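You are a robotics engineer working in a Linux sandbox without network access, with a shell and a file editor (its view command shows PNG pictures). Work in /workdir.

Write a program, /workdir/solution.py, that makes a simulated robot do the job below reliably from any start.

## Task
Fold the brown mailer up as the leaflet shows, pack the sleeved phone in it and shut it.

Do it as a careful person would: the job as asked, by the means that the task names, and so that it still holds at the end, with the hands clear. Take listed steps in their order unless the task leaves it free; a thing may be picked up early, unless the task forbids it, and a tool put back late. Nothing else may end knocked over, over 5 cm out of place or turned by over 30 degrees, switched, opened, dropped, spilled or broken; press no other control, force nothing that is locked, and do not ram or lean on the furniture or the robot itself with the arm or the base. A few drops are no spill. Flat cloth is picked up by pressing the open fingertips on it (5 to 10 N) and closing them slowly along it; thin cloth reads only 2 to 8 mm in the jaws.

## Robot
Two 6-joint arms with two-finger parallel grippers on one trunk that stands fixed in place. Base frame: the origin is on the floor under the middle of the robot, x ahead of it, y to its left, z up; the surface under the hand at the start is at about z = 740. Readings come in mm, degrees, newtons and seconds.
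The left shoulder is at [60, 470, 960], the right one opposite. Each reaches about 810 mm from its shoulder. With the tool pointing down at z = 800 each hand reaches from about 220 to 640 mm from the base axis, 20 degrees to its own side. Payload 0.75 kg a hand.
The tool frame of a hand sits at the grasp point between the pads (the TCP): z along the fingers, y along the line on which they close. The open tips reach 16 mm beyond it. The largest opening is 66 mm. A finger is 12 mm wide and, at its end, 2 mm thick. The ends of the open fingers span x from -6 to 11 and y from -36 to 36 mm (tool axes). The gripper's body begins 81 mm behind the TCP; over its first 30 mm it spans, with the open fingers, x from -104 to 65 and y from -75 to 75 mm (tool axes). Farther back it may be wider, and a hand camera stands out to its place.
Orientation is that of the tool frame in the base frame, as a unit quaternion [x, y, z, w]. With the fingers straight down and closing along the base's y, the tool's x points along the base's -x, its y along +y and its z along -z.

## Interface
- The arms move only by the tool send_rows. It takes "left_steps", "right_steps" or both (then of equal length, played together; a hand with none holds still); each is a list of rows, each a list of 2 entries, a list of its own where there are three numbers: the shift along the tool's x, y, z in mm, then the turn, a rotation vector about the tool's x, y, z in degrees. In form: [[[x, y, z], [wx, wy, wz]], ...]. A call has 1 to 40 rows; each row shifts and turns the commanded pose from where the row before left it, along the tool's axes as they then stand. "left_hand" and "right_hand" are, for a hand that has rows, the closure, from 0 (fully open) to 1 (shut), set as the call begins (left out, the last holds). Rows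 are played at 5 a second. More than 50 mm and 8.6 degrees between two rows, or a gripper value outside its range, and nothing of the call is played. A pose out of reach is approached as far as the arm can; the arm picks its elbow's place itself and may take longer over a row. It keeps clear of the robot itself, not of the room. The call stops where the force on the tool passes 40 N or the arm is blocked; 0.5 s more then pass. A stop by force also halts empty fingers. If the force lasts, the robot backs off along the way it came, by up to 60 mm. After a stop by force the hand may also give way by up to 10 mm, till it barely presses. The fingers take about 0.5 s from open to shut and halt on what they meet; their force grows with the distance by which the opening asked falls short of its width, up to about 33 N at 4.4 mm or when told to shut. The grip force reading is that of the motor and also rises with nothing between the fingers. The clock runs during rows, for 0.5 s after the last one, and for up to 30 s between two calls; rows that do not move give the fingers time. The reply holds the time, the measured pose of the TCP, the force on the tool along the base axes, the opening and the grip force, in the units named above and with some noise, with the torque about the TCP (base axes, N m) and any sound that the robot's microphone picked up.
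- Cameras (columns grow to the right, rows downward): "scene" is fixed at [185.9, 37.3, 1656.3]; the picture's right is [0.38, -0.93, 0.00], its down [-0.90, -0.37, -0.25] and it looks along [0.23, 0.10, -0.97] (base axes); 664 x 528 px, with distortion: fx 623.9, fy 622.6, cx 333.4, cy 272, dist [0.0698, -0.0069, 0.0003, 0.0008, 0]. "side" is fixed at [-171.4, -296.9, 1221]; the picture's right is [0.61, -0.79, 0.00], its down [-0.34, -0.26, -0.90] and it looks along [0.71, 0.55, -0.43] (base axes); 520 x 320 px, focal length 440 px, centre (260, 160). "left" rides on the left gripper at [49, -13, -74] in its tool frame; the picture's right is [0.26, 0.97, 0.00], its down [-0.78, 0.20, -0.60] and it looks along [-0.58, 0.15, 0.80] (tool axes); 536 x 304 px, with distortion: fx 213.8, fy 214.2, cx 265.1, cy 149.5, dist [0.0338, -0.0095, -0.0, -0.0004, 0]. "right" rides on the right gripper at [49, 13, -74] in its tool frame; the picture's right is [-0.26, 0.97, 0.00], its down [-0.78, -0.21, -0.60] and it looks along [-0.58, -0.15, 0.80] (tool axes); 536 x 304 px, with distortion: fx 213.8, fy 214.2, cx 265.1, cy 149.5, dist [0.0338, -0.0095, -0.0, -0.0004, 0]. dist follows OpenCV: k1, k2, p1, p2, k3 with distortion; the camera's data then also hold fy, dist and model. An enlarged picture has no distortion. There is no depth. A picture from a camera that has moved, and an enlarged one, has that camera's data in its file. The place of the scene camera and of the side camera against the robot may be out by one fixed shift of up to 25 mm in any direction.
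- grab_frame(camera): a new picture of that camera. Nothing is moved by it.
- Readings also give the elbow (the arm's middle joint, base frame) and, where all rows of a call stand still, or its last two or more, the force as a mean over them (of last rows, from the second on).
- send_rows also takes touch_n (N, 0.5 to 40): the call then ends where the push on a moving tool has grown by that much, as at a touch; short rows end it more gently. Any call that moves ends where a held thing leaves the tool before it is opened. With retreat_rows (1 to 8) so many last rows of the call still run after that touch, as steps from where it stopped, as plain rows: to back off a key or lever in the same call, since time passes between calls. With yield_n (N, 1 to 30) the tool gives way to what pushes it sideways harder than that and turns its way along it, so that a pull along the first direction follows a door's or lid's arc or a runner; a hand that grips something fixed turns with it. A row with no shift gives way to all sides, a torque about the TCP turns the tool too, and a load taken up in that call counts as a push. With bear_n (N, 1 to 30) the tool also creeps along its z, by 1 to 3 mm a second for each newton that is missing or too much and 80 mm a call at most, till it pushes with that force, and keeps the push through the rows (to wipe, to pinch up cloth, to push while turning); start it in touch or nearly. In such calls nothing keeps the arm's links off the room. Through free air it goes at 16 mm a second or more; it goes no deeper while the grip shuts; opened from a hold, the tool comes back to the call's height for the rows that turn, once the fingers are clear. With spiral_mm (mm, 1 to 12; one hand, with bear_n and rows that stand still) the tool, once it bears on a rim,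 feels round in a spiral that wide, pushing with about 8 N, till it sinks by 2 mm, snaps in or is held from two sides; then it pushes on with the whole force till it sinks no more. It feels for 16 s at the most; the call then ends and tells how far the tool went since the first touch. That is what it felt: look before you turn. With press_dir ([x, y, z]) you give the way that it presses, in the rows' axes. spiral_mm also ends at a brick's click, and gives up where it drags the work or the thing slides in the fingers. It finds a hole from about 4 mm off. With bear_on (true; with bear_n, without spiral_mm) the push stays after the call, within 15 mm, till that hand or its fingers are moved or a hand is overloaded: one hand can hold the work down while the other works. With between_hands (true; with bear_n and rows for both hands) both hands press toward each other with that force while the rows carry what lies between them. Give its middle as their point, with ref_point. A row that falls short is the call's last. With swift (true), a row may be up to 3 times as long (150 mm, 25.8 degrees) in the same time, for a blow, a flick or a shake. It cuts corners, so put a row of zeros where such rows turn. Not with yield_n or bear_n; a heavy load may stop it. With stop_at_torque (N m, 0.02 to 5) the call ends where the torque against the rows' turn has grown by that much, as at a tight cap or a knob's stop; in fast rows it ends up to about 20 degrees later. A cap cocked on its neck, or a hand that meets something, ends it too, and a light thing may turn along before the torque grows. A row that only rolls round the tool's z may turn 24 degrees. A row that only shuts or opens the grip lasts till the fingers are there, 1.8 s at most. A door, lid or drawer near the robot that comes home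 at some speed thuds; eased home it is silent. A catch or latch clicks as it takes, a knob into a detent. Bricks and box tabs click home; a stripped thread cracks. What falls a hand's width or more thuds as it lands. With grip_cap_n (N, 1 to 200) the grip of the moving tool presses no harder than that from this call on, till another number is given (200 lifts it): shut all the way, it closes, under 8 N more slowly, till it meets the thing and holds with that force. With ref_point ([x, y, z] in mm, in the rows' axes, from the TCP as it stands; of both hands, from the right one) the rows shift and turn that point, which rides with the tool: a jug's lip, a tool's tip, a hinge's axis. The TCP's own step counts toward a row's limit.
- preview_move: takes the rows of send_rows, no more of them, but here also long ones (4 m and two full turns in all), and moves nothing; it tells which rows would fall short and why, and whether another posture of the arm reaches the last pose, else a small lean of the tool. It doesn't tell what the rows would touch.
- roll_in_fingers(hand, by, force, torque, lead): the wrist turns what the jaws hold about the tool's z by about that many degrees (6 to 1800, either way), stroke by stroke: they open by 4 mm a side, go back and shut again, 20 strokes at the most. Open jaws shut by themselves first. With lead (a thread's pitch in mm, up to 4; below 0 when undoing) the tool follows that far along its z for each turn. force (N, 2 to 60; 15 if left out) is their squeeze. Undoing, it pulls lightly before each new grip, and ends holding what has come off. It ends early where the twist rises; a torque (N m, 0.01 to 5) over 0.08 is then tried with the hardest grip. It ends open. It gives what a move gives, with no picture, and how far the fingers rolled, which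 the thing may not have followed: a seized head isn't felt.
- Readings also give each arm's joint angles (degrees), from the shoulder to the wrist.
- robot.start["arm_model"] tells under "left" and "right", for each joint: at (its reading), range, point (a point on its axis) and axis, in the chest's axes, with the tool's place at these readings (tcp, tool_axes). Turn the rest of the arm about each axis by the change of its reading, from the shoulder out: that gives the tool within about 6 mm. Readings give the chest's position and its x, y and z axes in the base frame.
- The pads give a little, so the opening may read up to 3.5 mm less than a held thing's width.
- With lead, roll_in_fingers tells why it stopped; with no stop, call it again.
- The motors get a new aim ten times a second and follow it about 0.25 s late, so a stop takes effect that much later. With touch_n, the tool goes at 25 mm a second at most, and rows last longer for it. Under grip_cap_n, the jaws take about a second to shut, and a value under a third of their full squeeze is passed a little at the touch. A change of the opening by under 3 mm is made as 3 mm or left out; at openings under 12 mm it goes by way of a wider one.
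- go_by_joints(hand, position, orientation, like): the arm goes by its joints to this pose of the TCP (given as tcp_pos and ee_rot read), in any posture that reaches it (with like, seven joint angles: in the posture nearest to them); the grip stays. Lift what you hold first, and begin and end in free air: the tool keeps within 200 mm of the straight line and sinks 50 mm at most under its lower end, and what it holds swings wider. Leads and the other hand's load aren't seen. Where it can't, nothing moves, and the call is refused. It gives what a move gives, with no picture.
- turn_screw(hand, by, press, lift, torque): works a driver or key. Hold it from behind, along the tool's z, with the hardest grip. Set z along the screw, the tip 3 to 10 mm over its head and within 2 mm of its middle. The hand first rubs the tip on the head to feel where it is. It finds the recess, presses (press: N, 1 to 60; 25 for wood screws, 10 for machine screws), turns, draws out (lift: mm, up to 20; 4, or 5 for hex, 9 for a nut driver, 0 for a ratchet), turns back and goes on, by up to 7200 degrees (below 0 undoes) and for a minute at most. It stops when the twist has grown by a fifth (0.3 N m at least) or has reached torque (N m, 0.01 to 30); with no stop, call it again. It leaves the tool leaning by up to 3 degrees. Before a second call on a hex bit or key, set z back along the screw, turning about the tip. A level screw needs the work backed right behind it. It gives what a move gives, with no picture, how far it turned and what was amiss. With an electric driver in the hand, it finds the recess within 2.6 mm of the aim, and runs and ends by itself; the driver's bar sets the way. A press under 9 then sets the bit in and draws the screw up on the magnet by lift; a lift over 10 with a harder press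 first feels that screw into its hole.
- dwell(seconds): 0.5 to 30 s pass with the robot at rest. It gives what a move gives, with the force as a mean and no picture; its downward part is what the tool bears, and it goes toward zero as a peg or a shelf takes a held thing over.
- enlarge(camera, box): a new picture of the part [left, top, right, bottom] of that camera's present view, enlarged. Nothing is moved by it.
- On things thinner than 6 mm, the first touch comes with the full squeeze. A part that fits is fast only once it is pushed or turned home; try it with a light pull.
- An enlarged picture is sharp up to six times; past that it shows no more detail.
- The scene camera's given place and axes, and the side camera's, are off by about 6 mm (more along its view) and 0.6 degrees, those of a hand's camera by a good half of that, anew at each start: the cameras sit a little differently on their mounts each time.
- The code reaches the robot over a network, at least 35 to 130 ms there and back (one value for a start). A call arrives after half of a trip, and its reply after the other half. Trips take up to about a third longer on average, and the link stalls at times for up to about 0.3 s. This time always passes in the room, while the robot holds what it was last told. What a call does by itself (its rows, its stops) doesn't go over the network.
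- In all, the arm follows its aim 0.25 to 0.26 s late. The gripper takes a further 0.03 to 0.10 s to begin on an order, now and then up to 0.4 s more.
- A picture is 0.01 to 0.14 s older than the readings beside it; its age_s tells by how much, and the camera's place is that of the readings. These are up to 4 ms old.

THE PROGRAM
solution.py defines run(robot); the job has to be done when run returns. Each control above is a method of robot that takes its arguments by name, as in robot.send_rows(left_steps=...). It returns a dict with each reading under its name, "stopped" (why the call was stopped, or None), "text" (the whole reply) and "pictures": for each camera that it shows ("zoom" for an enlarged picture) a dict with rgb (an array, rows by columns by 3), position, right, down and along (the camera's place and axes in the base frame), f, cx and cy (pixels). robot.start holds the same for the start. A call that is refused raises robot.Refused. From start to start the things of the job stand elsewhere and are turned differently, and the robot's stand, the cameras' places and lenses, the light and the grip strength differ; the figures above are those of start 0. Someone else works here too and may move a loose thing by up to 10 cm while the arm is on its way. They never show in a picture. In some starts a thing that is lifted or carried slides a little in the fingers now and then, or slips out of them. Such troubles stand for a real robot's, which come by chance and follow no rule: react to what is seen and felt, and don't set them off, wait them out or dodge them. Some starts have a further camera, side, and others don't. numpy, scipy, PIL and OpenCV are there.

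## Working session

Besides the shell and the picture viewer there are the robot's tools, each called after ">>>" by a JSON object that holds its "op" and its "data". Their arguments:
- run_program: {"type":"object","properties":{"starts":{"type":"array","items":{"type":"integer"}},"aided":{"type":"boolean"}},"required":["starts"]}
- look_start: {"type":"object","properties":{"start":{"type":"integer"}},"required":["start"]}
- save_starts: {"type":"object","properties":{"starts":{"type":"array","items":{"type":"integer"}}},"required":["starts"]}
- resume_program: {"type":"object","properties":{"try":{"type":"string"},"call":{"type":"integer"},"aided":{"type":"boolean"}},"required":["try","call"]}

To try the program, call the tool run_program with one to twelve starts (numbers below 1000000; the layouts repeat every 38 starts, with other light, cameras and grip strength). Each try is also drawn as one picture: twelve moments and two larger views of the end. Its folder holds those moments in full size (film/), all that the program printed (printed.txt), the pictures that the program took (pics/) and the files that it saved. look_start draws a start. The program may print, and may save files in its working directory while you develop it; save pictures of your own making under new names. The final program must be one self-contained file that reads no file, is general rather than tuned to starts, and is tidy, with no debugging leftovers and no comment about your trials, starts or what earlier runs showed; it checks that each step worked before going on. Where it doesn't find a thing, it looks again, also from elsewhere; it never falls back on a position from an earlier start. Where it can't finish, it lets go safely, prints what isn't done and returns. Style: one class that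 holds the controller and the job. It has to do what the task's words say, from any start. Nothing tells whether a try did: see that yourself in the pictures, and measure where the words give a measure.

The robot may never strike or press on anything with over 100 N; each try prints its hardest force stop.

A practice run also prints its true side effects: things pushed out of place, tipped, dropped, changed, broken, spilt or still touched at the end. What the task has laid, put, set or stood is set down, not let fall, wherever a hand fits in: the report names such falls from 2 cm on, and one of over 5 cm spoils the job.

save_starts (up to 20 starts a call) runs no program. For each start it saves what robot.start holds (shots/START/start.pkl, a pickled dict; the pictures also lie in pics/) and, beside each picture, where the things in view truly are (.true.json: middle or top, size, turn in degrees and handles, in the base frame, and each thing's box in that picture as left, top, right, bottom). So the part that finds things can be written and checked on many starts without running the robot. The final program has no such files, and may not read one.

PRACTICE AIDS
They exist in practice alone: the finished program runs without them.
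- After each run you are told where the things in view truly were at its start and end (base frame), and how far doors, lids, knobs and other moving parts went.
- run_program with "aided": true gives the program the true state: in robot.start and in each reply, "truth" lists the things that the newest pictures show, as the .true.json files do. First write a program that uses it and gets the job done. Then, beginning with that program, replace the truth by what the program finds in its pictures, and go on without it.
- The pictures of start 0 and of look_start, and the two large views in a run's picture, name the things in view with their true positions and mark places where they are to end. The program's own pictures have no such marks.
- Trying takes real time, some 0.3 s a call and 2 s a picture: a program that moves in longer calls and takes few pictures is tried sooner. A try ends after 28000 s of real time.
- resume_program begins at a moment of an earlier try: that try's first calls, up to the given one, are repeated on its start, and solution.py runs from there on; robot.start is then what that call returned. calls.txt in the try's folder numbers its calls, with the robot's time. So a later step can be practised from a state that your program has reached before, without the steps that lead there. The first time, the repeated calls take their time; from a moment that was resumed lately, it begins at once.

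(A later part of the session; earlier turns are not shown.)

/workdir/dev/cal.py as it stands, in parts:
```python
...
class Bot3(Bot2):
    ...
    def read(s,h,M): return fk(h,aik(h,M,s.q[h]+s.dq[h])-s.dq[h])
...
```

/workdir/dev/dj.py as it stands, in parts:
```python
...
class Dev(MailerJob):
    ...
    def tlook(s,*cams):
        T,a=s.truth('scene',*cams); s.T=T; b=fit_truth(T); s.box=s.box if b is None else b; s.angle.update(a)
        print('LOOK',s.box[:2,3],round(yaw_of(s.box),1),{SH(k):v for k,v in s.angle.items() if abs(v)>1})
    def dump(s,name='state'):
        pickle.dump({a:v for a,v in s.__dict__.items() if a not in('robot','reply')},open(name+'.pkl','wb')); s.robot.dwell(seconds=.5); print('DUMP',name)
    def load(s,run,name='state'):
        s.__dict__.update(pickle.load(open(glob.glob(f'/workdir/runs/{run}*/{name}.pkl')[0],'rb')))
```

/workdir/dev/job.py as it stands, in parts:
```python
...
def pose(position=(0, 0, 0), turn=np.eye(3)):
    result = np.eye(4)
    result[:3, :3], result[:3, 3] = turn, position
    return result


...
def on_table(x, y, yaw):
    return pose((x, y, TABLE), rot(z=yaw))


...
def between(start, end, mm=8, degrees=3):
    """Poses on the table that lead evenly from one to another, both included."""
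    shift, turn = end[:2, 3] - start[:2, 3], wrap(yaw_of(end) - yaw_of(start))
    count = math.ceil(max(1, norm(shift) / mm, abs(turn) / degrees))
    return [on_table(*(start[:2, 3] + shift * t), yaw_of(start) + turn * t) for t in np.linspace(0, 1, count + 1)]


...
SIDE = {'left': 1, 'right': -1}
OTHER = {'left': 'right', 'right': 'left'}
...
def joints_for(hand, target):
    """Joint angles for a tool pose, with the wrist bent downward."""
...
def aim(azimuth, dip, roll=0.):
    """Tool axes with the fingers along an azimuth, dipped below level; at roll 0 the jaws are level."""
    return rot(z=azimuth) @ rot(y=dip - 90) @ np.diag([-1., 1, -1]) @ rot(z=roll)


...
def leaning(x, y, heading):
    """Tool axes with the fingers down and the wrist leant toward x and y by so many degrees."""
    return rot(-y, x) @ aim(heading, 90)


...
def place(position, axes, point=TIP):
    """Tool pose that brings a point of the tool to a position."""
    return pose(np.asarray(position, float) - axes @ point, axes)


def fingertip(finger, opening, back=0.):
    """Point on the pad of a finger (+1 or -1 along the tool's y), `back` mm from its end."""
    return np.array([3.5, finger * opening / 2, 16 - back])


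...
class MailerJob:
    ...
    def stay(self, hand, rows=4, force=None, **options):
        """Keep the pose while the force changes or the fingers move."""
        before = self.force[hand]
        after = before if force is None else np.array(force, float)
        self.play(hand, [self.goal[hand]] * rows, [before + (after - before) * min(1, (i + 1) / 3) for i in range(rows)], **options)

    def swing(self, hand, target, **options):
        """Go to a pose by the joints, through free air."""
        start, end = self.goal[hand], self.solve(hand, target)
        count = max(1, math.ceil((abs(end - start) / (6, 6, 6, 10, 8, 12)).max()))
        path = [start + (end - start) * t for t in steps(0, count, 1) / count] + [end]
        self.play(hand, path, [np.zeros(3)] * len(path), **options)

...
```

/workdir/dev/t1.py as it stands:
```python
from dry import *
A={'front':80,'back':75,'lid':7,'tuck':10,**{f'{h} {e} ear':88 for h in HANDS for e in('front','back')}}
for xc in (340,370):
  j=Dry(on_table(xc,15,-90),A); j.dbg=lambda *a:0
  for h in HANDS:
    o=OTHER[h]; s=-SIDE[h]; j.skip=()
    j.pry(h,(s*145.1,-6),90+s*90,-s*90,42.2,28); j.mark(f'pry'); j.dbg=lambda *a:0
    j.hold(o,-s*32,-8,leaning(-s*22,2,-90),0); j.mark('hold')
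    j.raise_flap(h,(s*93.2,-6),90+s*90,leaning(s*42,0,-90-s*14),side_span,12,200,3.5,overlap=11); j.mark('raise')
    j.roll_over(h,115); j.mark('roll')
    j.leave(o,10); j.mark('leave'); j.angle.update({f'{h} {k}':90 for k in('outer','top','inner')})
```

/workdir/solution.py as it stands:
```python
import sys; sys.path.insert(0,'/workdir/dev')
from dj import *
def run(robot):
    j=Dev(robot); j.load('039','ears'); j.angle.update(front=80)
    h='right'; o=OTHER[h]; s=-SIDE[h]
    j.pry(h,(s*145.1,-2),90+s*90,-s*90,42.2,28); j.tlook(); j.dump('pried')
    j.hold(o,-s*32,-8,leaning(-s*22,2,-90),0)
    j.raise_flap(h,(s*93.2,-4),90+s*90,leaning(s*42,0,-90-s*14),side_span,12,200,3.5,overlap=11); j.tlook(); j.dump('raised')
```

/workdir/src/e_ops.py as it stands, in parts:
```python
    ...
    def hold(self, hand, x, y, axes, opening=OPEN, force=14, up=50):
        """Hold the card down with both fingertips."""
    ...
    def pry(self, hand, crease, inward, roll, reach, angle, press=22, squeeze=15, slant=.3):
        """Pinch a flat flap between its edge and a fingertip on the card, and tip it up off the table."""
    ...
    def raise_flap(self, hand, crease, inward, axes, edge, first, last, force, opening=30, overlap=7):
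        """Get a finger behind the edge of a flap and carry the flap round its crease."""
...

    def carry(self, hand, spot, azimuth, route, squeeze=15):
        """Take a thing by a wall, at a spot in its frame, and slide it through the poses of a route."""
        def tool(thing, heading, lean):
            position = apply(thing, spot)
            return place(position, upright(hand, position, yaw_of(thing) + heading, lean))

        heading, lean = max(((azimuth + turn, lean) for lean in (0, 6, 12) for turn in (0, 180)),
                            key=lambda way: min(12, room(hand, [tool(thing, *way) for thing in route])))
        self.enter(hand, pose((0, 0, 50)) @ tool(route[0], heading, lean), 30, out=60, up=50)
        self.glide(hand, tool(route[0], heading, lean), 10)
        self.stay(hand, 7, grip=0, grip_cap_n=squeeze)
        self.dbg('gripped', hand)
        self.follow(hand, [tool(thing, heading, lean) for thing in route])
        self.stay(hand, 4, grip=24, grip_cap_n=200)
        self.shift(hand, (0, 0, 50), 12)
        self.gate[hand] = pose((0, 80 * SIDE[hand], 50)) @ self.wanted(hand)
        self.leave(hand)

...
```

```bash
cd /workdir/dev; cat > t2.py <<'E'
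from dry import *
for xc in (340,375):
 box=on_table(xc,0,-90)
 for lean in ((42,0),(42,6),(22,0),(10,0),(0,0)):
  for hd in (-105,-90,-75):
    print(xc,lean,hd,[joints_for('right',box@place((x,-4,z),leaning(*lean,hd),fingertip(-1,30)))[3:].round().astype(int).tolist() for x,z in ((205,5),(130,80),(55,45),(130,170))])
E
python3 t2.py
```

```text
340 (42, 0) -105 [[94, 38, 129], [80, 34, 160], [87, 29, 161], [59, 40, -174]]
340 (42, 0) -90 [[93, 38, 115], [80, 34, 145], [86, 29, 147], [59, 40, 171]]
340 (42, 0) -75 [[92, 39, 101], [79, 35, 130], [85, 29, 132], [58, 41, 156]]
340 (42, 6) -105 [[82, 42, 141], [72, 40, 168], [77, 35, 171], [56, 47, -171]]
340 (42, 6) -90 [[81, 42, 127], [72, 40, 153], [77, 35, 156], [56, 48, 174]]
340 (42, 6) -75 [[80, 42, 112], [71, 41, 138], [76, 36, 141], [56, 48, 159]]
340 (22, 0) -105 [[52, 24, 180], [30, 34, -146], [27, 32, -136], [22, 48, -135]]
340 (22, 0) -90 [[51, 24, 165], [30, 34, -161], [27, 32, -152], [22, 48, -151]]
340 (22, 0) -75 [[51, 24, 150], [30, 34, -177], [27, 32, -167], [22, 49, -166]]
340 (10, 0) -105 [[17, 28, -141], [10, 44, -125], [8, 45, -117], [8, 59, -122]]
340 (10, 0) -90 [[17, 28, -157], [10, 44, -140], [9, 45, -133], [8, 59, -137]]
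340 (10, 0) -75 [[17, 28, -172], [10, 44, -156], [9, 45, -148], [8, 59, -153]]
340 (0, 0) -105 [[0, 37, -122], [0, 55, -114], [0, 58, -109], [0, 69, -114]]
340 (0, 0) -90 [[0, 37, -137], [0, 55, -130], [0, 58, -124], [0, 70, -130]]
340 (0, 0) -75 [[0, 37, -153], [0, 55, -145], [0, 58, -140], [0, 70, -145]]
375 (42, 0) -105 [[85, 39, 137], [73, 37, 165], [78, 31, 168], [56, 43, -173]]
375 (42, 0) -90 [[85, 39, 123], [73, 37, 150], [78, 32, 153], [56, 44, 172]]
375 (42, 0) -75 [[84, 39, 108], [72, 37, 135], [77, 32, 139], [56, 44, 157]]
375 (42, 6) -105 [[75, 43, 148], [67, 43, 172], [71, 38, 176], [54, 51, -170]]
375 (42, 6) -90 [[74, 44, 134], [66, 43, 157], [70, 38, 161], [54, 51, 175]]
375 (42, 6) -75 [[73, 44, 119], [66, 44, 142], [70, 39, 146], [54, 51, 160]]
375 (22, 0) -105 [[45, 27, -176], [29, 37, -147], [26, 36, -138], [22, 51, -138]]
375 (22, 0) -90 [[45, 28, 169], [29, 38, -163], [26, 36, -154], [22, 51, -153]]
375 (22, 0) -75 [[44, 28, 155], [29, 38, -178], [26, 36, -169], [22, 52, -169]]
375 (10, 0) -105 [[16, 32, -143], [10, 47, -128], [9, 48, -120], [8, 62, -125]]
375 (10, 0) -90 [[16, 32, -158], [10, 47, -143], [9, 48, -136], [8, 62, -140]]
375 (10, 0) -75 [[16, 32, -174], [10, 48, -159], [9, 49, -151], [8, 62, -156]]
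375 (0, 0) -105 [[0, 40, -125], [0, 57, -118], [0, 61, -112], [0, 72, -118]]
375 (0, 0) -90 [[0, 40, -141], [0, 58, -133], [0, 61, -128], [0, 72, -133]]
375 (0, 0) -75 [[0, 41, -156], [0, 58, -149], [0, 61, -143], [0, 72, -149]]
```

```bash
cd /workdir; sed -i 's/-90-s\*14/-90+s*10/' dev/t1.py solution.py; cd dev; python3 t1.py | grep -v -e leave -e pry
```

```text
hold       fing 11 r:Rfe | body 18 r:Rwing | tab 63 r: | slab 52 r: | -x -391 r: | lee 22 r:j5 | hands 99 r: | t 33
raise      fing 10 l:Lfe | body 17 l:Lwing | tab 32 l: | slab 52 l: | -x -396 l: | lee 13 l:j6 | hands 42 l: | t 77
roll       fing 0 l:Lfe | body 19 l:Lwing | tab 90 l: | slab 59 l: | -x -394 l: | lee 12 l:j6 | hands 12 l: | t 96
hold       fing 7 l:Linner | body 18 l:Lwing | tab 63 l: | slab 52 l: | -x -391 l: | lee 18 l:j6 | hands 99 l: | t 134
raise      fing 10 r:Rfe | body 17 r:Rwing | tab 32 r: | slab 52 r: | -x -396 r: | lee 9 r:j6 | hands 42 r: | t 178
roll       fing 0 r:Rfe | body 19 r:Rwing | tab 90 r: | slab 59 r: | -x -394 r: | lee 18 r:j6 | hands 12 r: | t 196
hold       fing 11 r:Rfe | body 18 r:Rwing | tab 63 r: | slab 82 r: | -x -421 r: | lee 20 r:j6 | hands 99 r: | t 33
raise      fing 10 l:Lfe | body 17 l:Lwing | tab 32 l: | slab 82 l: | -x -426 l: | lee 13 l:j6 | hands 42 l: | t 77
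roll       fing 0 l:Lfe | body 19 l:Lwing | tab 90 l: | slab 88 l: | -x -424 l: | lee 11 l:j6 | hands 12 l: | t 96
hold       fing 7 l:Linner | body 18 l:Lwing | tab 63 l: | slab 82 l: | -x -421 l: | lee 16 l:j6 | hands 99 l: | t 134
raise      fing 10 r:Rfe | body 17 r:Rwing | tab 32 r: | slab 82 r: | -x -426 r: | lee 9 r:j6 | hands 42 r: | t 178
roll       fing 0 r:Rfe | body 19 r:Rwing | tab 90 r: | slab 88 r: | -x -424 r: | lee 16 r:j6 | hands 12 r: | t 197
```

>>> {"op": "resume_program", "data": {"try": "039_start25", "call": 334, "aided": true}}

```text
start 25: the program ran to its end; ended at 743 s after 51 calls; force stops 0; side effects: return box is still touched; picture: runs/040_start25/film.png
truly, at the start (base frame, mm): brown mailer middle [374.0, 25.0, 741.0], turned -91.0 degrees; sleeved phone middle [375.0, -280.0, 756.0], turned -137.0 degrees; brown mailer inside top [378.0, 25.0, 743.0], turned -91.0 degrees; brown mailer right inner wall middle [370.0, -142.0, 741.0], turned to 0.0 degrees (shut 90.0, open 0.0); brown mailer right wall top middle [371.0, -117.0, 741.0], turned to 0.0 degrees (shut 90.0, open 0.0); blue parts tray middle [375.0, -280.0, 745.0], turned -137.0 degrees; brown mailer right outer wall middle [371.0, -91.0, 741.0], turned to 0.0 degrees (shut 90.0, open 0.0); brown mailer right front ear middle [296.0, -86.0, 741.0], turned to -0.0 degrees (shut 90.0, open 0.0); brown mailer right back ear middle [446.0, -90.0, 741.0], turned to 0.0 degrees (shut 90.0, open 0.0); brown mailer front wall middle [298.0, 27.0, 741.0], turned to 0.0 degrees (shut 90.0, open 0.0); brown mailer left front ear middle [301.0, 140.0, 741.0], turned to -0.0 degrees (shut 90.0, open 0.0); brown mailer left outer wall middle [377.0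, 141.0, 741.0], turned to 0.0 degrees (shut 90.0, open 0.0); brown mailer left wall top middle [377.0, 167.0, 741.0], turned to 0.0 degrees (shut 90.0, open 0.0); brown mailer right lid wing middle [525.0, -76.0, 741.0], turned to 0.0 degrees (shut 90.0, open 0.0); brown mailer left inner wall middle [378.0, 192.0, 741.0], turned to 0.0 degrees (shut 90.0, open 0.0); brown mailer back wall middle [451.0, 23.0, 741.0], turned to -0.0 degrees (shut 90.0, open 0.0)
truly, at the end (base frame, mm): brown mailer middle [346.0, 30.0, 741.0], turned -90.0 degrees; sleeved phone middle [364.0, -270.0, 756.0], turned -133.0 degrees; brown mailer inside top [350.0, 30.0, 743.0], turned -90.0 degrees; brown mailer left front ear middle [311.0, 123.0, 767.0], turned to 84.7 degrees (shut 90.0, open 0.0); brown mailer front wall middle [288.0, 31.0, 763.0], turned to 79.4 degrees (shut 90.0, open 0.0); brown mailer left back ear middle [383.0, 120.0, 768.0], turned to 90.9 degrees (shut 90.0, open 0.0); brown mailer left outer wall middle [347.0, 146.0, 742.0], turned to 0.0 degrees (shut 90.0, open 0.0); brown mailer back wall middle [406.0, 30.0, 763.0], turned to 75.7 degrees (shut 90.0, open 0.0); brown mailer left wall top middle [347.0, 172.0, 742.0], turned to 0.9 degrees (shut 90.0, open 0.0); brown mailer lid middle [418.0, 30.0, 837.0], turned to 7.0 degrees (shut 90.0, open 0.0); brown mailer left inner wall middle [347.0, 198.0, 742.0], turned to 0.3 degrees (shut 90.0, open 0.0); brown mailer left lid wing middle [419.0, 128.0, 839.0], turned to 0.3 degrees (shut 90.0, open 0.0); brown mailer right front ear middle [311.0, -61.0, 767.0], turned to 86.9 degrees (shut 90.0, open 0.0); brown mailer right back ear middle [383.0, -59.0, 768.0], turned to 90.5 degrees (shut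 90.0, open 0.0); brown mailer right outer wall middle [346.0, -86.0, 742.0], turned to 0.1 degrees (shut 90.0, open 0.0); brown mailer tuck flap middle [424.0, 30.0, 908.0], turned to 9.4 degrees (shut 90.0, open 0.0)
truly, parts that move: brown mailer right inner wall turns from 90 (shut) to 0 (open) degrees: 0 at the start, 0 to 0.3 on the way, 0.1 at the end; brown mailer right wall top turns from 90 (shut) to 0 (open) degrees: 0 at the start, -0.3 to 0.4 on the way, -0.1 at the end; brown mailer right outer wall turns from 90 (shut) to 0 (open) degrees: 0 at the start, -0.1 to 0.4 on the way, 0.1 at the end; brown mailer right front ear turns from 90 (shut) to 0 (open) degrees: -0 at the start, -17.5 to 150.8 on the way, 86.9 at the end; brown mailer right back ear turns from 90 (shut) to 0 (open) degrees: 0 at the start, -1.3 to 152.2 on the way, 90.5 at the end; brown mailer front wall turns from 90 (shut) to 0 (open) degrees: 0 at the start, 0 to 94.2 on the way, 79.4 at the end; brown mailer left front ear turns from 90 (shut) to 0 (open) degrees: -0 at the start, -17.5 to 149.1 on the way, 84.7 at the end; brown mailer left outer wall turns from 90 (shut) to 0 (open) degrees: 0 at the start, -0.2 to 0.7 on the way, 0 at the end
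pressed pt [131.2  -3.2  15.1] err [ 1.1 -1.  -0.4] w 59.2 g 0.1 F [-6.3  7.4 22.9] oF [ 0.9  3.3 -0.8] {'front': 79.3} [343.0, 18.0, 742.0] -90.0 0
pinched pt [152.1  -3.7  12.8] err [10.5 -1.7 -1.6] w 36.1 g 0.9 F [ 0.4  4.  29. ] oF [ 0.5  3.  -0.4] {} [343.0, 18.0, 742.0] -90.0 0
lifted pt [152.   -4.5   4.4] err [ 10.   -2.8 -10.1] w 35.5 g 0.0 F [ 6.  -0.6 11.8] oF [1. 2. 0.] {} [343.0, 18.0, 742.0] -90.0 0
lifted pt [151.8  -4.3   4.6] err [  9.3  -2.5 -10.4] w 34.4 g 0.0 F [11.3 -3.6 15.3] oF [-0.2  2.2 -0.8] {} [343.0, 18.0, 742.0] -90.0 0
held pt [151.2  -4.2   5. ] err [  8.6  -2.4 -10.1] w 34.2 g 0.1 F [10.1 -2.6 13.2] oF [1.6 1.6 0.1] {} [343.0, 19.0, 742.0] -90.0 0
LOOK [343.3  33.7] -90.3 {'front': 80, 'back': 75, 'lid': 7, 'tuck': 9.5, 'Lfe': 84.7, 'Lbe': 91.0, 'Rfe': 87.0, 'Rbe': 90.6}
DUMP pried
under pt [181.6   0.7  11. ] err [-0.   4.8  7.2] w 29.1 g 0.1 F [ 8.1 -4.6 12.2] oF [-1.3 -3.1 20. ] {} [346.0, 31.0, 741.0] -90.0 0
bend pt [148.8  -5.4  61.4] err [-2.9 -1.5  2.9] w 29.8 g 0.0 F [ 0.6 -1.  -3.3] oF [-1.2 -2.9 20.3] {} [346.0, 31.0, 741.0] -90.0 0
bend pt [93.5 -6.5 81.3] err [-1.5 -3.6  0.4] w 29.8 g 0.0 F [ 4.5 -4.1  1.2] oF [-2.  -2.9 19.3] {} [346.0, 31.0, 741.0] -90.0 0
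bend pt [65.9 -4.6 61.8] err [ 2.1 -3.3 -4.3] w 29.8 g 0.0 F [ 4.5 -3.6  2.8] oF [-0.2 -2.8 19.2] {} [346.0, 30.0, 741.0] -90.0 0
bend pt [60.9 -2.5 37.8] err [ 4.1 -1.6 -6.1] w 29.8 g 0.0 F [-0.6  0.4  1.8] oF [-0.5 -3.1 20. ] {} [346.0, 30.0, 741.0] -90.0 0
held pt [56.8 -1.9 44. ] err [ 2.2  0.  -2.2] w 29.8 g 0.1 F [-1.6  0.3 -2.6] oF [-0.5 -2.6 19. ] {} [346.0, 30.0, 741.0] -90.0 0
off pt [118.9  -4.   90.4] err [ 0.7 -0.  -1.9] w 29.8 g 0.1 F [-4.1  4.1 -4.2] oF [-1.1 -2.7 19. ] {} [346.0, 30.0, 741.0] -90.0 0
LOOK [346.2  30.4] -90.3 {'front': 79.4, 'back': 75.7, 'lid': 7.0, 'tuck': 9.4, 'Lfe': 84.7, 'Lbe': 90.9, 'Rfe': 87.0, 'Rbe': 90.5}
DUMP raised
```

```bash
cd /workdir; cat > solution.py <<'E'
import sys; sys.path.insert(0,'/workdir/dev')
from dj import *
def run(robot):
    j=Dev(robot); j.load('039','ears'); j.tlook(); t=j.T['blue parts tray']; print(t, j.T['sleeved phone'])
    c=np.array(t['centre']); ims=[]
    for az,dip in ((50,80),(100,50)):
        R=aim(az,dip); X=j.mount['right']; j.swing('right',pose(c-190*R@X[:3,2]-R@X[:3,3],R))
        ims.append(robot.grab_frame(camera='right')['pictures']['right']['rgb'])
    cv2.imwrite('/workdir/v.png',cv2.resize(np.vstack(ims)[...,::-1],None,fx=1.6,fy=1.6,interpolation=cv2.INTER_CUBIC))
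E
```

```text
(no output)
```

>>> {"op": "resume_program", "data": {"try": "039_start25", "call": 334, "aided": true}}

```text
start 25: the program ran to its end; ended at 633 s after 5 calls; force stops 0; side effects: none; picture: runs/041_start25/film.png
truly, at the start (base frame, mm): brown mailer middle [374.0, 25.0, 741.0], turned -91.0 degrees; sleeved phone middle [375.0, -280.0, 756.0], turned -137.0 degrees; brown mailer inside top [378.0, 25.0, 743.0], turned -91.0 degrees; brown mailer right inner wall middle [370.0, -142.0, 741.0], turned to 0.0 degrees (shut 90.0, open 0.0); brown mailer right wall top middle [371.0, -117.0, 741.0], turned to 0.0 degrees (shut 90.0, open 0.0); blue parts tray middle [375.0, -280.0, 745.0], turned -137.0 degrees; brown mailer right outer wall middle [371.0, -91.0, 741.0], turned to 0.0 degrees (shut 90.0, open 0.0); brown mailer right front ear middle [296.0, -86.0, 741.0], turned to -0.0 degrees (shut 90.0, open 0.0); brown mailer right back ear middle [446.0, -90.0, 741.0], turned to 0.0 degrees (shut 90.0, open 0.0); brown mailer front wall middle [298.0, 27.0, 741.0], turned to 0.0 degrees (shut 90.0, open 0.0); brown mailer left front ear middle [301.0, 140.0, 741.0], turned to -0.0 degrees (shut 90.0, open 0.0); brown mailer left outer wall middle [377.0, 141.0, 741.0], turned to 0.0 degrees (shut 90.0, open 0.0); brown mailer left wall top middle [377.0, 167.0, 741.0], turned to 0.0 degrees (shut 90.0, open 0.0); brown mailer right lid wing middle [525.0, -76.0, 741.0], turned to 0.0 degrees (shut 90.0, open 0.0); brown mailer left inner wall middle [378.0, 192.0, 741.0], turned to 0.0 degrees (shut 90.0, open 0.0); brown mailer back wall middle [451.0, 23.0, 741.0], turned to -0.0 degrees (shut 90.0,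 open 0.0)
truly, at the end (base frame, mm): brown mailer middle [343.0, 18.0, 742.0], turned -90.0 degrees; sleeved phone middle [364.0, -286.0, 756.0], turned -130.0 degrees; brown mailer inside top [347.0, 18.0, 743.0], turned -90.0 degrees; blue parts tray middle [364.0, -287.0, 745.0], turned -130.0 degrees; brown mailer right inner wall middle [343.0, -149.0, 742.0], turned to -0.0 degrees (shut 90.0, open 0.0); brown mailer right wall top middle [343.0, -124.0, 742.0], turned to 0.4 degrees (shut 90.0, open 0.0); brown mailer left inner wall middle [343.0, 185.0, 742.0], turned to 0.3 degrees (shut 90.0, open 0.0); brown mailer right outer wall middle [343.0, -98.0, 742.0], turned to 0.0 degrees (shut 90.0, open 0.0); brown mailer left wall top middle [343.0, 160.0, 742.0], turned to 1.0 degrees (shut 90.0, open 0.0); brown mailer left lid wing middle [415.0, 116.0, 839.0], turned to 0.3 degrees (shut 90.0, open 0.0); brown mailer left front ear middle [308.0, 110.0, 767.0], turned to 84.8 degrees (shut 90.0, open 0.0); brown mailer left outer wall middle [343.0, 134.0, 742.0], turned to -0.0 degrees (shut 90.0, open 0.0); brown mailer right back ear middle [380.0, -71.0, 768.0], turned to 90.6 degrees (shut 90.0, open 0.0); brown mailer right front ear middle [308.0, -73.0, 767.0], turned to 87.1 degrees (shut 90.0, open 0.0); brown mailer right lid wing middle [415.0, -80.0, 839.0], turned to -1.0 degrees (shut 90.0, open 0.0); brown mailer left back ear middle [380.0, 108.0, 768.0], turned to 91.0 degrees (shut 90.0, open 0.0)
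truly, parts that move: brown mailer right inner wall turns from 90 (shut) to 0 (open) degrees: 0 at the start, 0 to 0 on the way, -0 at the end; brown mailer right wall top turns from 90 (shut) to 0 (open) degrees: 0 at the start, 0 to 0.4 on the way, 0.4 at the end; brown mailer right outer wall turns from 90 (shut) to 0 (open) degrees: 0 at the start, 0 to 0 on the way, 0 at the end; brown mailer right front ear turns from 90 (shut) to 0 (open) degrees: -0 at the start, -0 to 87.1 on the way, 87.1 at the end; brown mailer right back ear turns from 90 (shut) to 0 (open) degrees: 0 at the start, 0 to 90.6 on the way, 90.6 at the end; brown mailer front wall turns from 90 (shut) to 0 (open) degrees: 0 at the start, 0 to 0 on the way, 0 at the end; brown mailer left front ear turns from 90 (shut) to 0 (open) degrees: -0 at the start, -0 to 84.8 on the way, 84.8 at the end; brown mailer left outer wall turns from 90 (shut) to 0 (open) degrees: 0 at the start, 0 to 0 on the way, -0 at the end
LOOK [343.   18.3] -90.0 {'front': 88.3, 'back': 75, 'lid': 7, 'tuck': 10.2, 'Lfe': 84.8, 'Lbe': 91.0, 'Rfe': 87.1, 'Rbe': 90.6}
{'name': 'blue parts tray', 'centre': [364.0, -287.0, 745.0], 'size': [130.0, 190.0, 11.0], 'yaw': -130.0, 'tilt': 0, 'foot_top_z': [740.0, 751.0]} {'name': 'sleeved phone', 'centre': [364.0, -286.0, 756.0], 'size': [56.0, 126.0, 24.0], 'yaw': -130.0, 'tilt': 0, 'foot_top_z': [744.0, 768.0]}
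```

View /workdir/v.png

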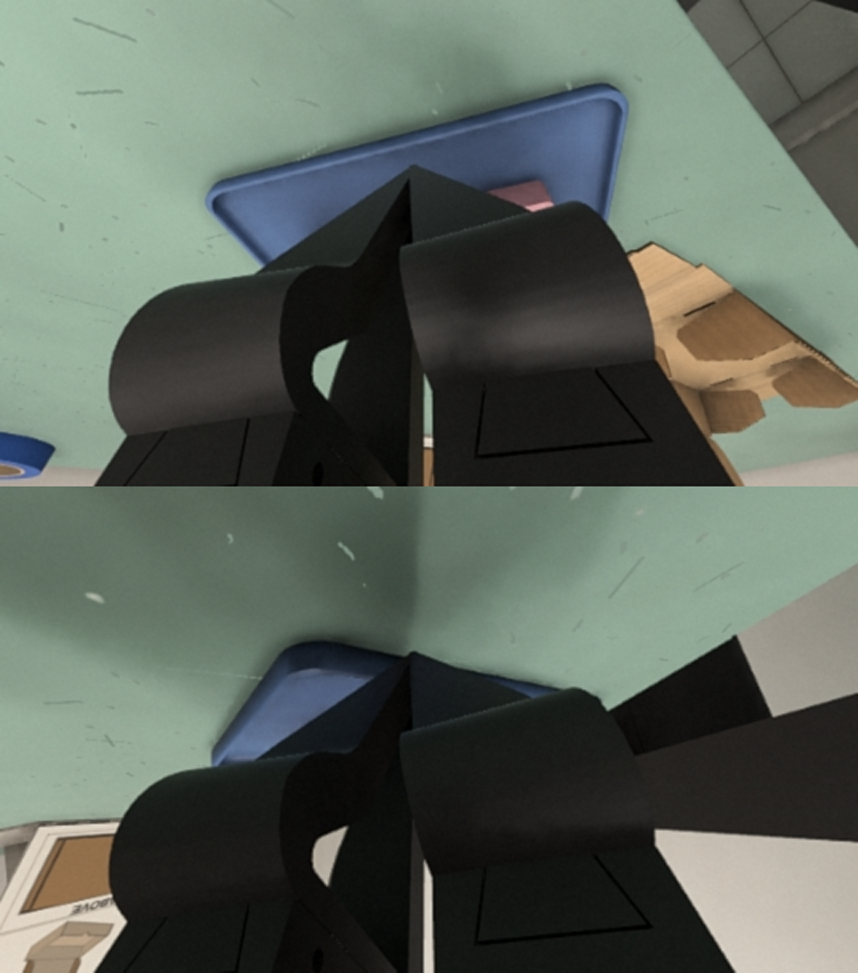

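```bash
cd /workdir; python3 - <<'E'
s=open('src/e_ops.py').read()
s=s.replace("def carry(self, hand, spot, azimuth, route, squeeze=15):","def carry(self, hand, spot, azimuth, route, squeeze=15, opening=30):").replace("heading, lean), 30, out=60","heading, lean), opening, out=60").replace("self.stay(hand, 4, grip=24, grip_cap_n=200)","self.stay(hand, 4, grip=opening - 6, grip_cap_n=200)")
open('src/e_ops.py','w').write(s)
E
cat > solution.py <<'E'
import sys; sys.path.insert(0,'/workdir/dev')
from dj import *
def run(robot):
    j=Dev(robot); j.load('039','ears'); j.angle.update(front=80)
    tray=on_table(364,-287,-130)
    j.carry('right',(63,0,5.5),90,between(tray,on_table(360,-340,-130)),30,24)
    j.carry('left',(-30,-56,25),0,between(j.box,on_table(350,40,-90))); j.tlook(); print(j.T.get('blue parts tray')); j.dump('clear')
    h='right'; o=OTHER[h]; s=-SIDE[h]
    j.pry(h,(s*145.1,-2),90+s*90,-s*90,42.2,28); j.tlook(); j.dump('pried')
    j.hold(o,-s*32,-8,leaning(-s*22,2,-90),0)
    j.raise_flap(h,(s*93.2,-4),90+s*90,leaning(s*42,0,-90+s*10),side_span,12,200,3.5,overlap=11); j.tlook(); j.dump('raised')
E
```

```text
(no output)
```

>>> {"op": "resume_program", "data": {"try": "039_start25", "call": 334, "aided": true}}

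```text
start 25: the program ran to its end; ended at 783 s after 73 calls; force stops 0; side effects: rb tray was pushed out of place; return box is still touched; picture: runs/042_start25/film.png
truly, at the start (base frame, mm): brown mailer middle [374.0, 25.0, 741.0], turned -91.0 degrees; sleeved phone middle [375.0, -280.0, 756.0], turned -137.0 degrees; brown mailer inside top [378.0, 25.0, 743.0], turned -91.0 degrees; brown mailer right inner wall middle [370.0, -142.0, 741.0], turned to 0.0 degrees (shut 90.0, open 0.0); brown mailer right wall top middle [371.0, -117.0, 741.0], turned to 0.0 degrees (shut 90.0, open 0.0); blue parts tray middle [375.0, -280.0, 745.0], turned -137.0 degrees; brown mailer right outer wall middle [371.0, -91.0, 741.0], turned to 0.0 degrees (shut 90.0, open 0.0); brown mailer right front ear middle [296.0, -86.0, 741.0], turned to -0.0 degrees (shut 90.0, open 0.0); brown mailer right back ear middle [446.0, -90.0, 741.0], turned to 0.0 degrees (shut 90.0, open 0.0); brown mailer front wall middle [298.0, 27.0, 741.0], turned to 0.0 degrees (shut 90.0, open 0.0); brown mailer left front ear middle [301.0, 140.0, 741.0], turned to -0.0 degrees (shut 90.0, open 0.0); brown mailer left outer wall middle [377.0, 141.0, 741.0], turned to 0.0 degrees (shut 90.0, open 0.0); brown mailer left wall top middle [377.0, 167.0, 741.0], turned to 0.0 degrees (shut 90.0, open 0.0); brown mailer right lid wing middle [525.0, -76.0, 741.0], turned to 0.0 degrees (shut 90.0, open 0.0); brown mailer left inner wall middle [378.0, 192.0, 741.0], turned to 0.0 degrees (shut 90.0, open 0.0); brown mailer back wall middle [451.0, 23.0, 741.0], turned to -0.0 degrees (shut 90.0, open 0.0)
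truly, at the end (base frame, mm): brown mailer middle [355.0, 46.0, 741.0], turned -92.0 degrees; sleeved phone middle [361.0, -340.0, 756.0], turned -130.0 degrees; brown mailer inside top [359.0, 46.0, 743.0], turned -92.0 degrees; brown mailer left front ear middle [326.0, 139.0, 763.0], turned to 84.6 degrees (shut 90.0, open 0.0); brown mailer front wall middle [300.0, 48.0, 764.0], turned to 88.1 degrees (shut 90.0, open 0.0); brown mailer left back ear middle [394.0, 134.0, 767.0], turned to 90.8 degrees (shut 90.0, open 0.0); brown mailer left outer wall middle [359.0, 162.0, 742.0], turned to 0.1 degrees (shut 90.0, open 0.0); brown mailer back wall middle [414.0, 44.0, 764.0], turned to 78.4 degrees (shut 90.0, open 0.0); brown mailer left wall top middle [360.0, 188.0, 742.0], turned to 0.9 degrees (shut 90.0, open 0.0); brown mailer lid middle [422.0, 44.0, 838.0], turned to 6.9 degrees (shut 90.0, open 0.0); brown mailer left inner wall middle [361.0, 213.0, 742.0], turned to 0.3 degrees (shut 90.0, open 0.0); brown mailer left lid wing middle [426.0, 142.0, 840.0], turned to 0.3 degrees (shut 90.0, open 0.0); brown mailer right front ear middle [320.0, -44.0, 763.0], turned to 87.1 degrees (shut 90.0, open 0.0); brown mailer right back ear middle [388.0, -45.0, 767.0], turned to 90.7 degrees (shut 90.0, open 0.0); brown mailer right outer wall middle [351.0, -61.0, 759.0], turned to 52.3 degrees (shut 90.0, open 0.0); brown mailer right inner wall middle [351.0, -65.0, 804.0], turned to 25.8 degrees (shut 90.0, open 0.0)
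truly, parts that move: brown mailer right inner wall turns from 90 (shut) to 0 (open) degrees: 0 at the start, 0 to 49.9 on the way, 25.8 at the end; brown mailer right wall top turns from 90 (shut) to 0 (open) degrees: 0 at the start, -1.4 to 66.9 on the way, 37.5 at the end; brown mailer right outer wall turns from 90 (shut) to 0 (open) degrees: 0 at the start, -0.3 to 90.8 on the way, 52.3 at the end; brown mailer right front ear turns from 90 (shut) to 0 (open) degrees: -0 at the start, -0 to 93.4 on the way, 87.1 at the end; brown mailer right back ear turns from 90 (shut) to 0 (open) degrees: 0 at the start, 0 to 98.2 on the way, 90.7 at the end; brown mailer front wall turns from 90 (shut) to 0 (open) degrees: 0 at the start, 0 to 89.4 on the way, 88.1 at the end; brown mailer left front ear turns from 90 (shut) to 0 (open) degrees: -0 at the start, -0 to 84.8 on the way, 84.6 at the end; brown mailer left outer wall turns from 90 (shut) to 0 (open) degrees: 0 at the start, 0 to 0.1 on the way, 0.1 at the end
ame': 'blue parts tray', 'centre': [359.0, -341.0, 745.0], 'size': [130.0, 190.0, 11.0], 'yaw': -129.0, 'tilt': 0, 'foot_top_z': [740.0, 751.0]}
DUMP clear
pressed pt [134.6  -4.4   3.9] err [ 0.6 -0.1 -0.1] w 59.8 g 0.0 F [-8.8  7.7 23.3] oF [ 2.5  1.9 -0.3] {} [351.0, 38.0, 741.0] -91.0 0
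pinched pt [137.5  -5.8   4. ] err [-0.1 -1.6  0.1] w 52.6 g 12.2 F [-8.4  7.4 23. ] oF [ 0.8  1.6 -0.4] {} [350.0, 35.0, 741.0] -91.0 0
lifted pt [144.6  -6.8   4.2] err [ 3.4 -2.5 -0.1] w 45.4 g 15.7 F [ 5.1 -2.8 20.2] oF [ 1.1  1.7 -0.2] {'Rinner': 10.4, 'Rtop': 4.2} [350.0, 35.0, 742.0] -91.0 0
lifted pt [144.5  -6.6   4.2] err [ 3.3 -2.3 -0.9] w 44.9 g 14.4 F [ 7.2 -3.2 20.9] oF [-0.   2.1  0.3] {'Rinner': 20.8} [350.0, 35.0, 742.0] -91.0 0
held pt [144.6  -6.5   4.2] err [ 3.2 -2.2 -0.9] w 44.7 g 12.9 F [ 6.4 -2.7 22.9] oF [ 1.2  1.6 -0.9] {} [350.0, 35.0, 741.0] -91.0 0
LOOK [352.9  48. ] -92.0 {'front': 88.3, 'back': 75, 'lid': 6.9, 'tuck': 9.5, 'Lfe': 84.7, 'Lbe': 90.9, 'Rtop': -1.3, 'Rinner': 7.6, 'Rfe': 87.1, 'Rbe': 90.6}
DUMP pried
under pt [185.1  -4.1   3.5] err [ 3.1  0.  -0.2] w 29.8 g 0.2 F [ 7.  -3.4  4.9] oF [-1.6 -2.5 17.8] {'Rinner': 7.9, 'Rtop': 0.2} [354.0, 46.0, 741.0] -92.0 0
bend pt [150.4  -5.4  60.3] err [-1.4 -1.5  1.8] w 30.0 g 1.3 F [ 1.8 -0.8 -4.8] oF [-1.4 -2.2 18.5] {'Rinner': 14.9, 'Rtop': 7.9, 'Router': 38.2} [354.0, 46.0, 741.0] -92.0 0
bend pt [92.5 -6.  81.1] err [-1.5 -3.  -0.5] w 29.8 g 0.2 F [ 5.9 -4.4  2.5] oF [-1.3 -2.5 19.5] {'front': 88.2, 'Router': 83.9, 'Rfe': 88.8} [355.0, 46.0, 741.0] -92.0 0
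bend pt [62.5 -4.9 65.6] err [-0.7 -3.3 -1.3] w 29.5 g 0.1 F [ 4.8 -3.7  4.5] oF [-0.9 -2.8 19.9] {'Rinner': 21.9, 'Rtop': 43.9, 'Router': 90.6, 'Rfe': 90.2, 'Rbe': 94.1} [355.0, 46.0, 741.0] -92.0 0
bend pt [58.7 -3.9 42.6] err [ 0.4 -2.9  0.5] w 29.2 g 0.0 F [-0.4 -1.   8. ] oF [-0.3 -2.3 18.1] {'Rinner': 49.6, 'Rtop': 62.8, 'Rfe': 93.4, 'Rbe': 98.2} [355.0, 46.0, 741.0] -92.0 0
held pt [56.9 -2.7 41.6] err [-0.6 -1.5  0.4] w 29.2 g 0.0 F [ 3.2 -3.6  8.5] oF [-0.6 -2.  19.1] {'Rinner': 46.1, 'Rtop': 66.9, 'back': 78.4} [355.0, 46.0, 741.0] -92.0 0
off pt [118.1  -4.8  93.3] err [-0.2 -0.9  0.9] w 29.8 g 0.2 F [-5.6  3.4 -4. ] oF [-0.6 -2.9 19.8] {'Rinner': 25.8, 'Rtop': 37.5, 'Router': 52.3, 'Rfe': 87.1, 'Rbe': 90.7} [355.0, 46.0, 741.0] -92.0 0
LOOK [355.  46.] -91.9 {'front': 88.1, 'back': 78.4, 'lid': 6.9, 'tuck': 9.5, 'Lfe': 84.6, 'Lbe': 90.8, 'Router': 52.3, 'Rtop': -1.3, 'Rinner': 25.8, 'Rfe': 87.1, 'Rbe': 90.7}
DUMP raised
```

```bash
cd /workdir; ls; ls src dev; wc -l src/* dev/dj.py dev/dry.py dev/opt.py; cat solution.py
```

```text
dev
leaf.png
m0.png
m1.png
m2.png
montage.py
ortho.png
pics
runs
shots
solution.py
src
start0
v.png
v2.png
dev:
D.pkl
__pycache__
arm.py
cal.py
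chk.py
core.py
dj.py
dry.py
exp14.py
exp15_survey.py
exp19.py
exp23.py
exp25.py
geom.py
job.py
lib.py
model.py
opt.py
plot.py
pnp.py
t1.py
t2.py
t_c.py
t_fk.py
t_fr.py
t_fr2.py
t_fr3.py
t_g.py
t_h.py
t_id.py
t_lay.py
t_out.py
t_v.py

src:
a_base.py
c_motion.py
e_ops.py
z_tail.py
  248 src/a_base.py
  146 src/c_motion.py
  201 src/e_ops.py
    4 src/z_tail.py
   43 dev/dj.py
   68 dev/dry.py
   23 dev/opt.py
  733 total
import sys; sys.path.insert(0,'/workdir/dev')
from dj import *
def run(robot):
    j=Dev(robot); j.load('039','ears'); j.angle.update(front=80)
    tray=on_table(364,-287,-130)
    j.carry('right',(63,0,5.5),90,between(tray,on_table(360,-340,-130)),30,24)
    j.carry('left',(-30,-56,25),0,between(j.box,on_table(350,40,-90))); j.tlook(); print(j.T.get('blue parts tray')); j.dump('clear')
    h='right'; o=OTHER[h]; s=-SIDE[h]
    j.pry(h,(s*145.1,-2),90+s*90,-s*90,42.2,28); j.tlook(); j.dump('pried')
    j.hold(o,-s*32,-8,leaning(-s*22,2,-90),0)
    j.raise_flap(h,(s*93.2,-4),90+s*90,leaning(s*42,0,-90+s*10),side_span,12,200,3.5,overlap=11); j.tlook(); j.dump('raised')
```

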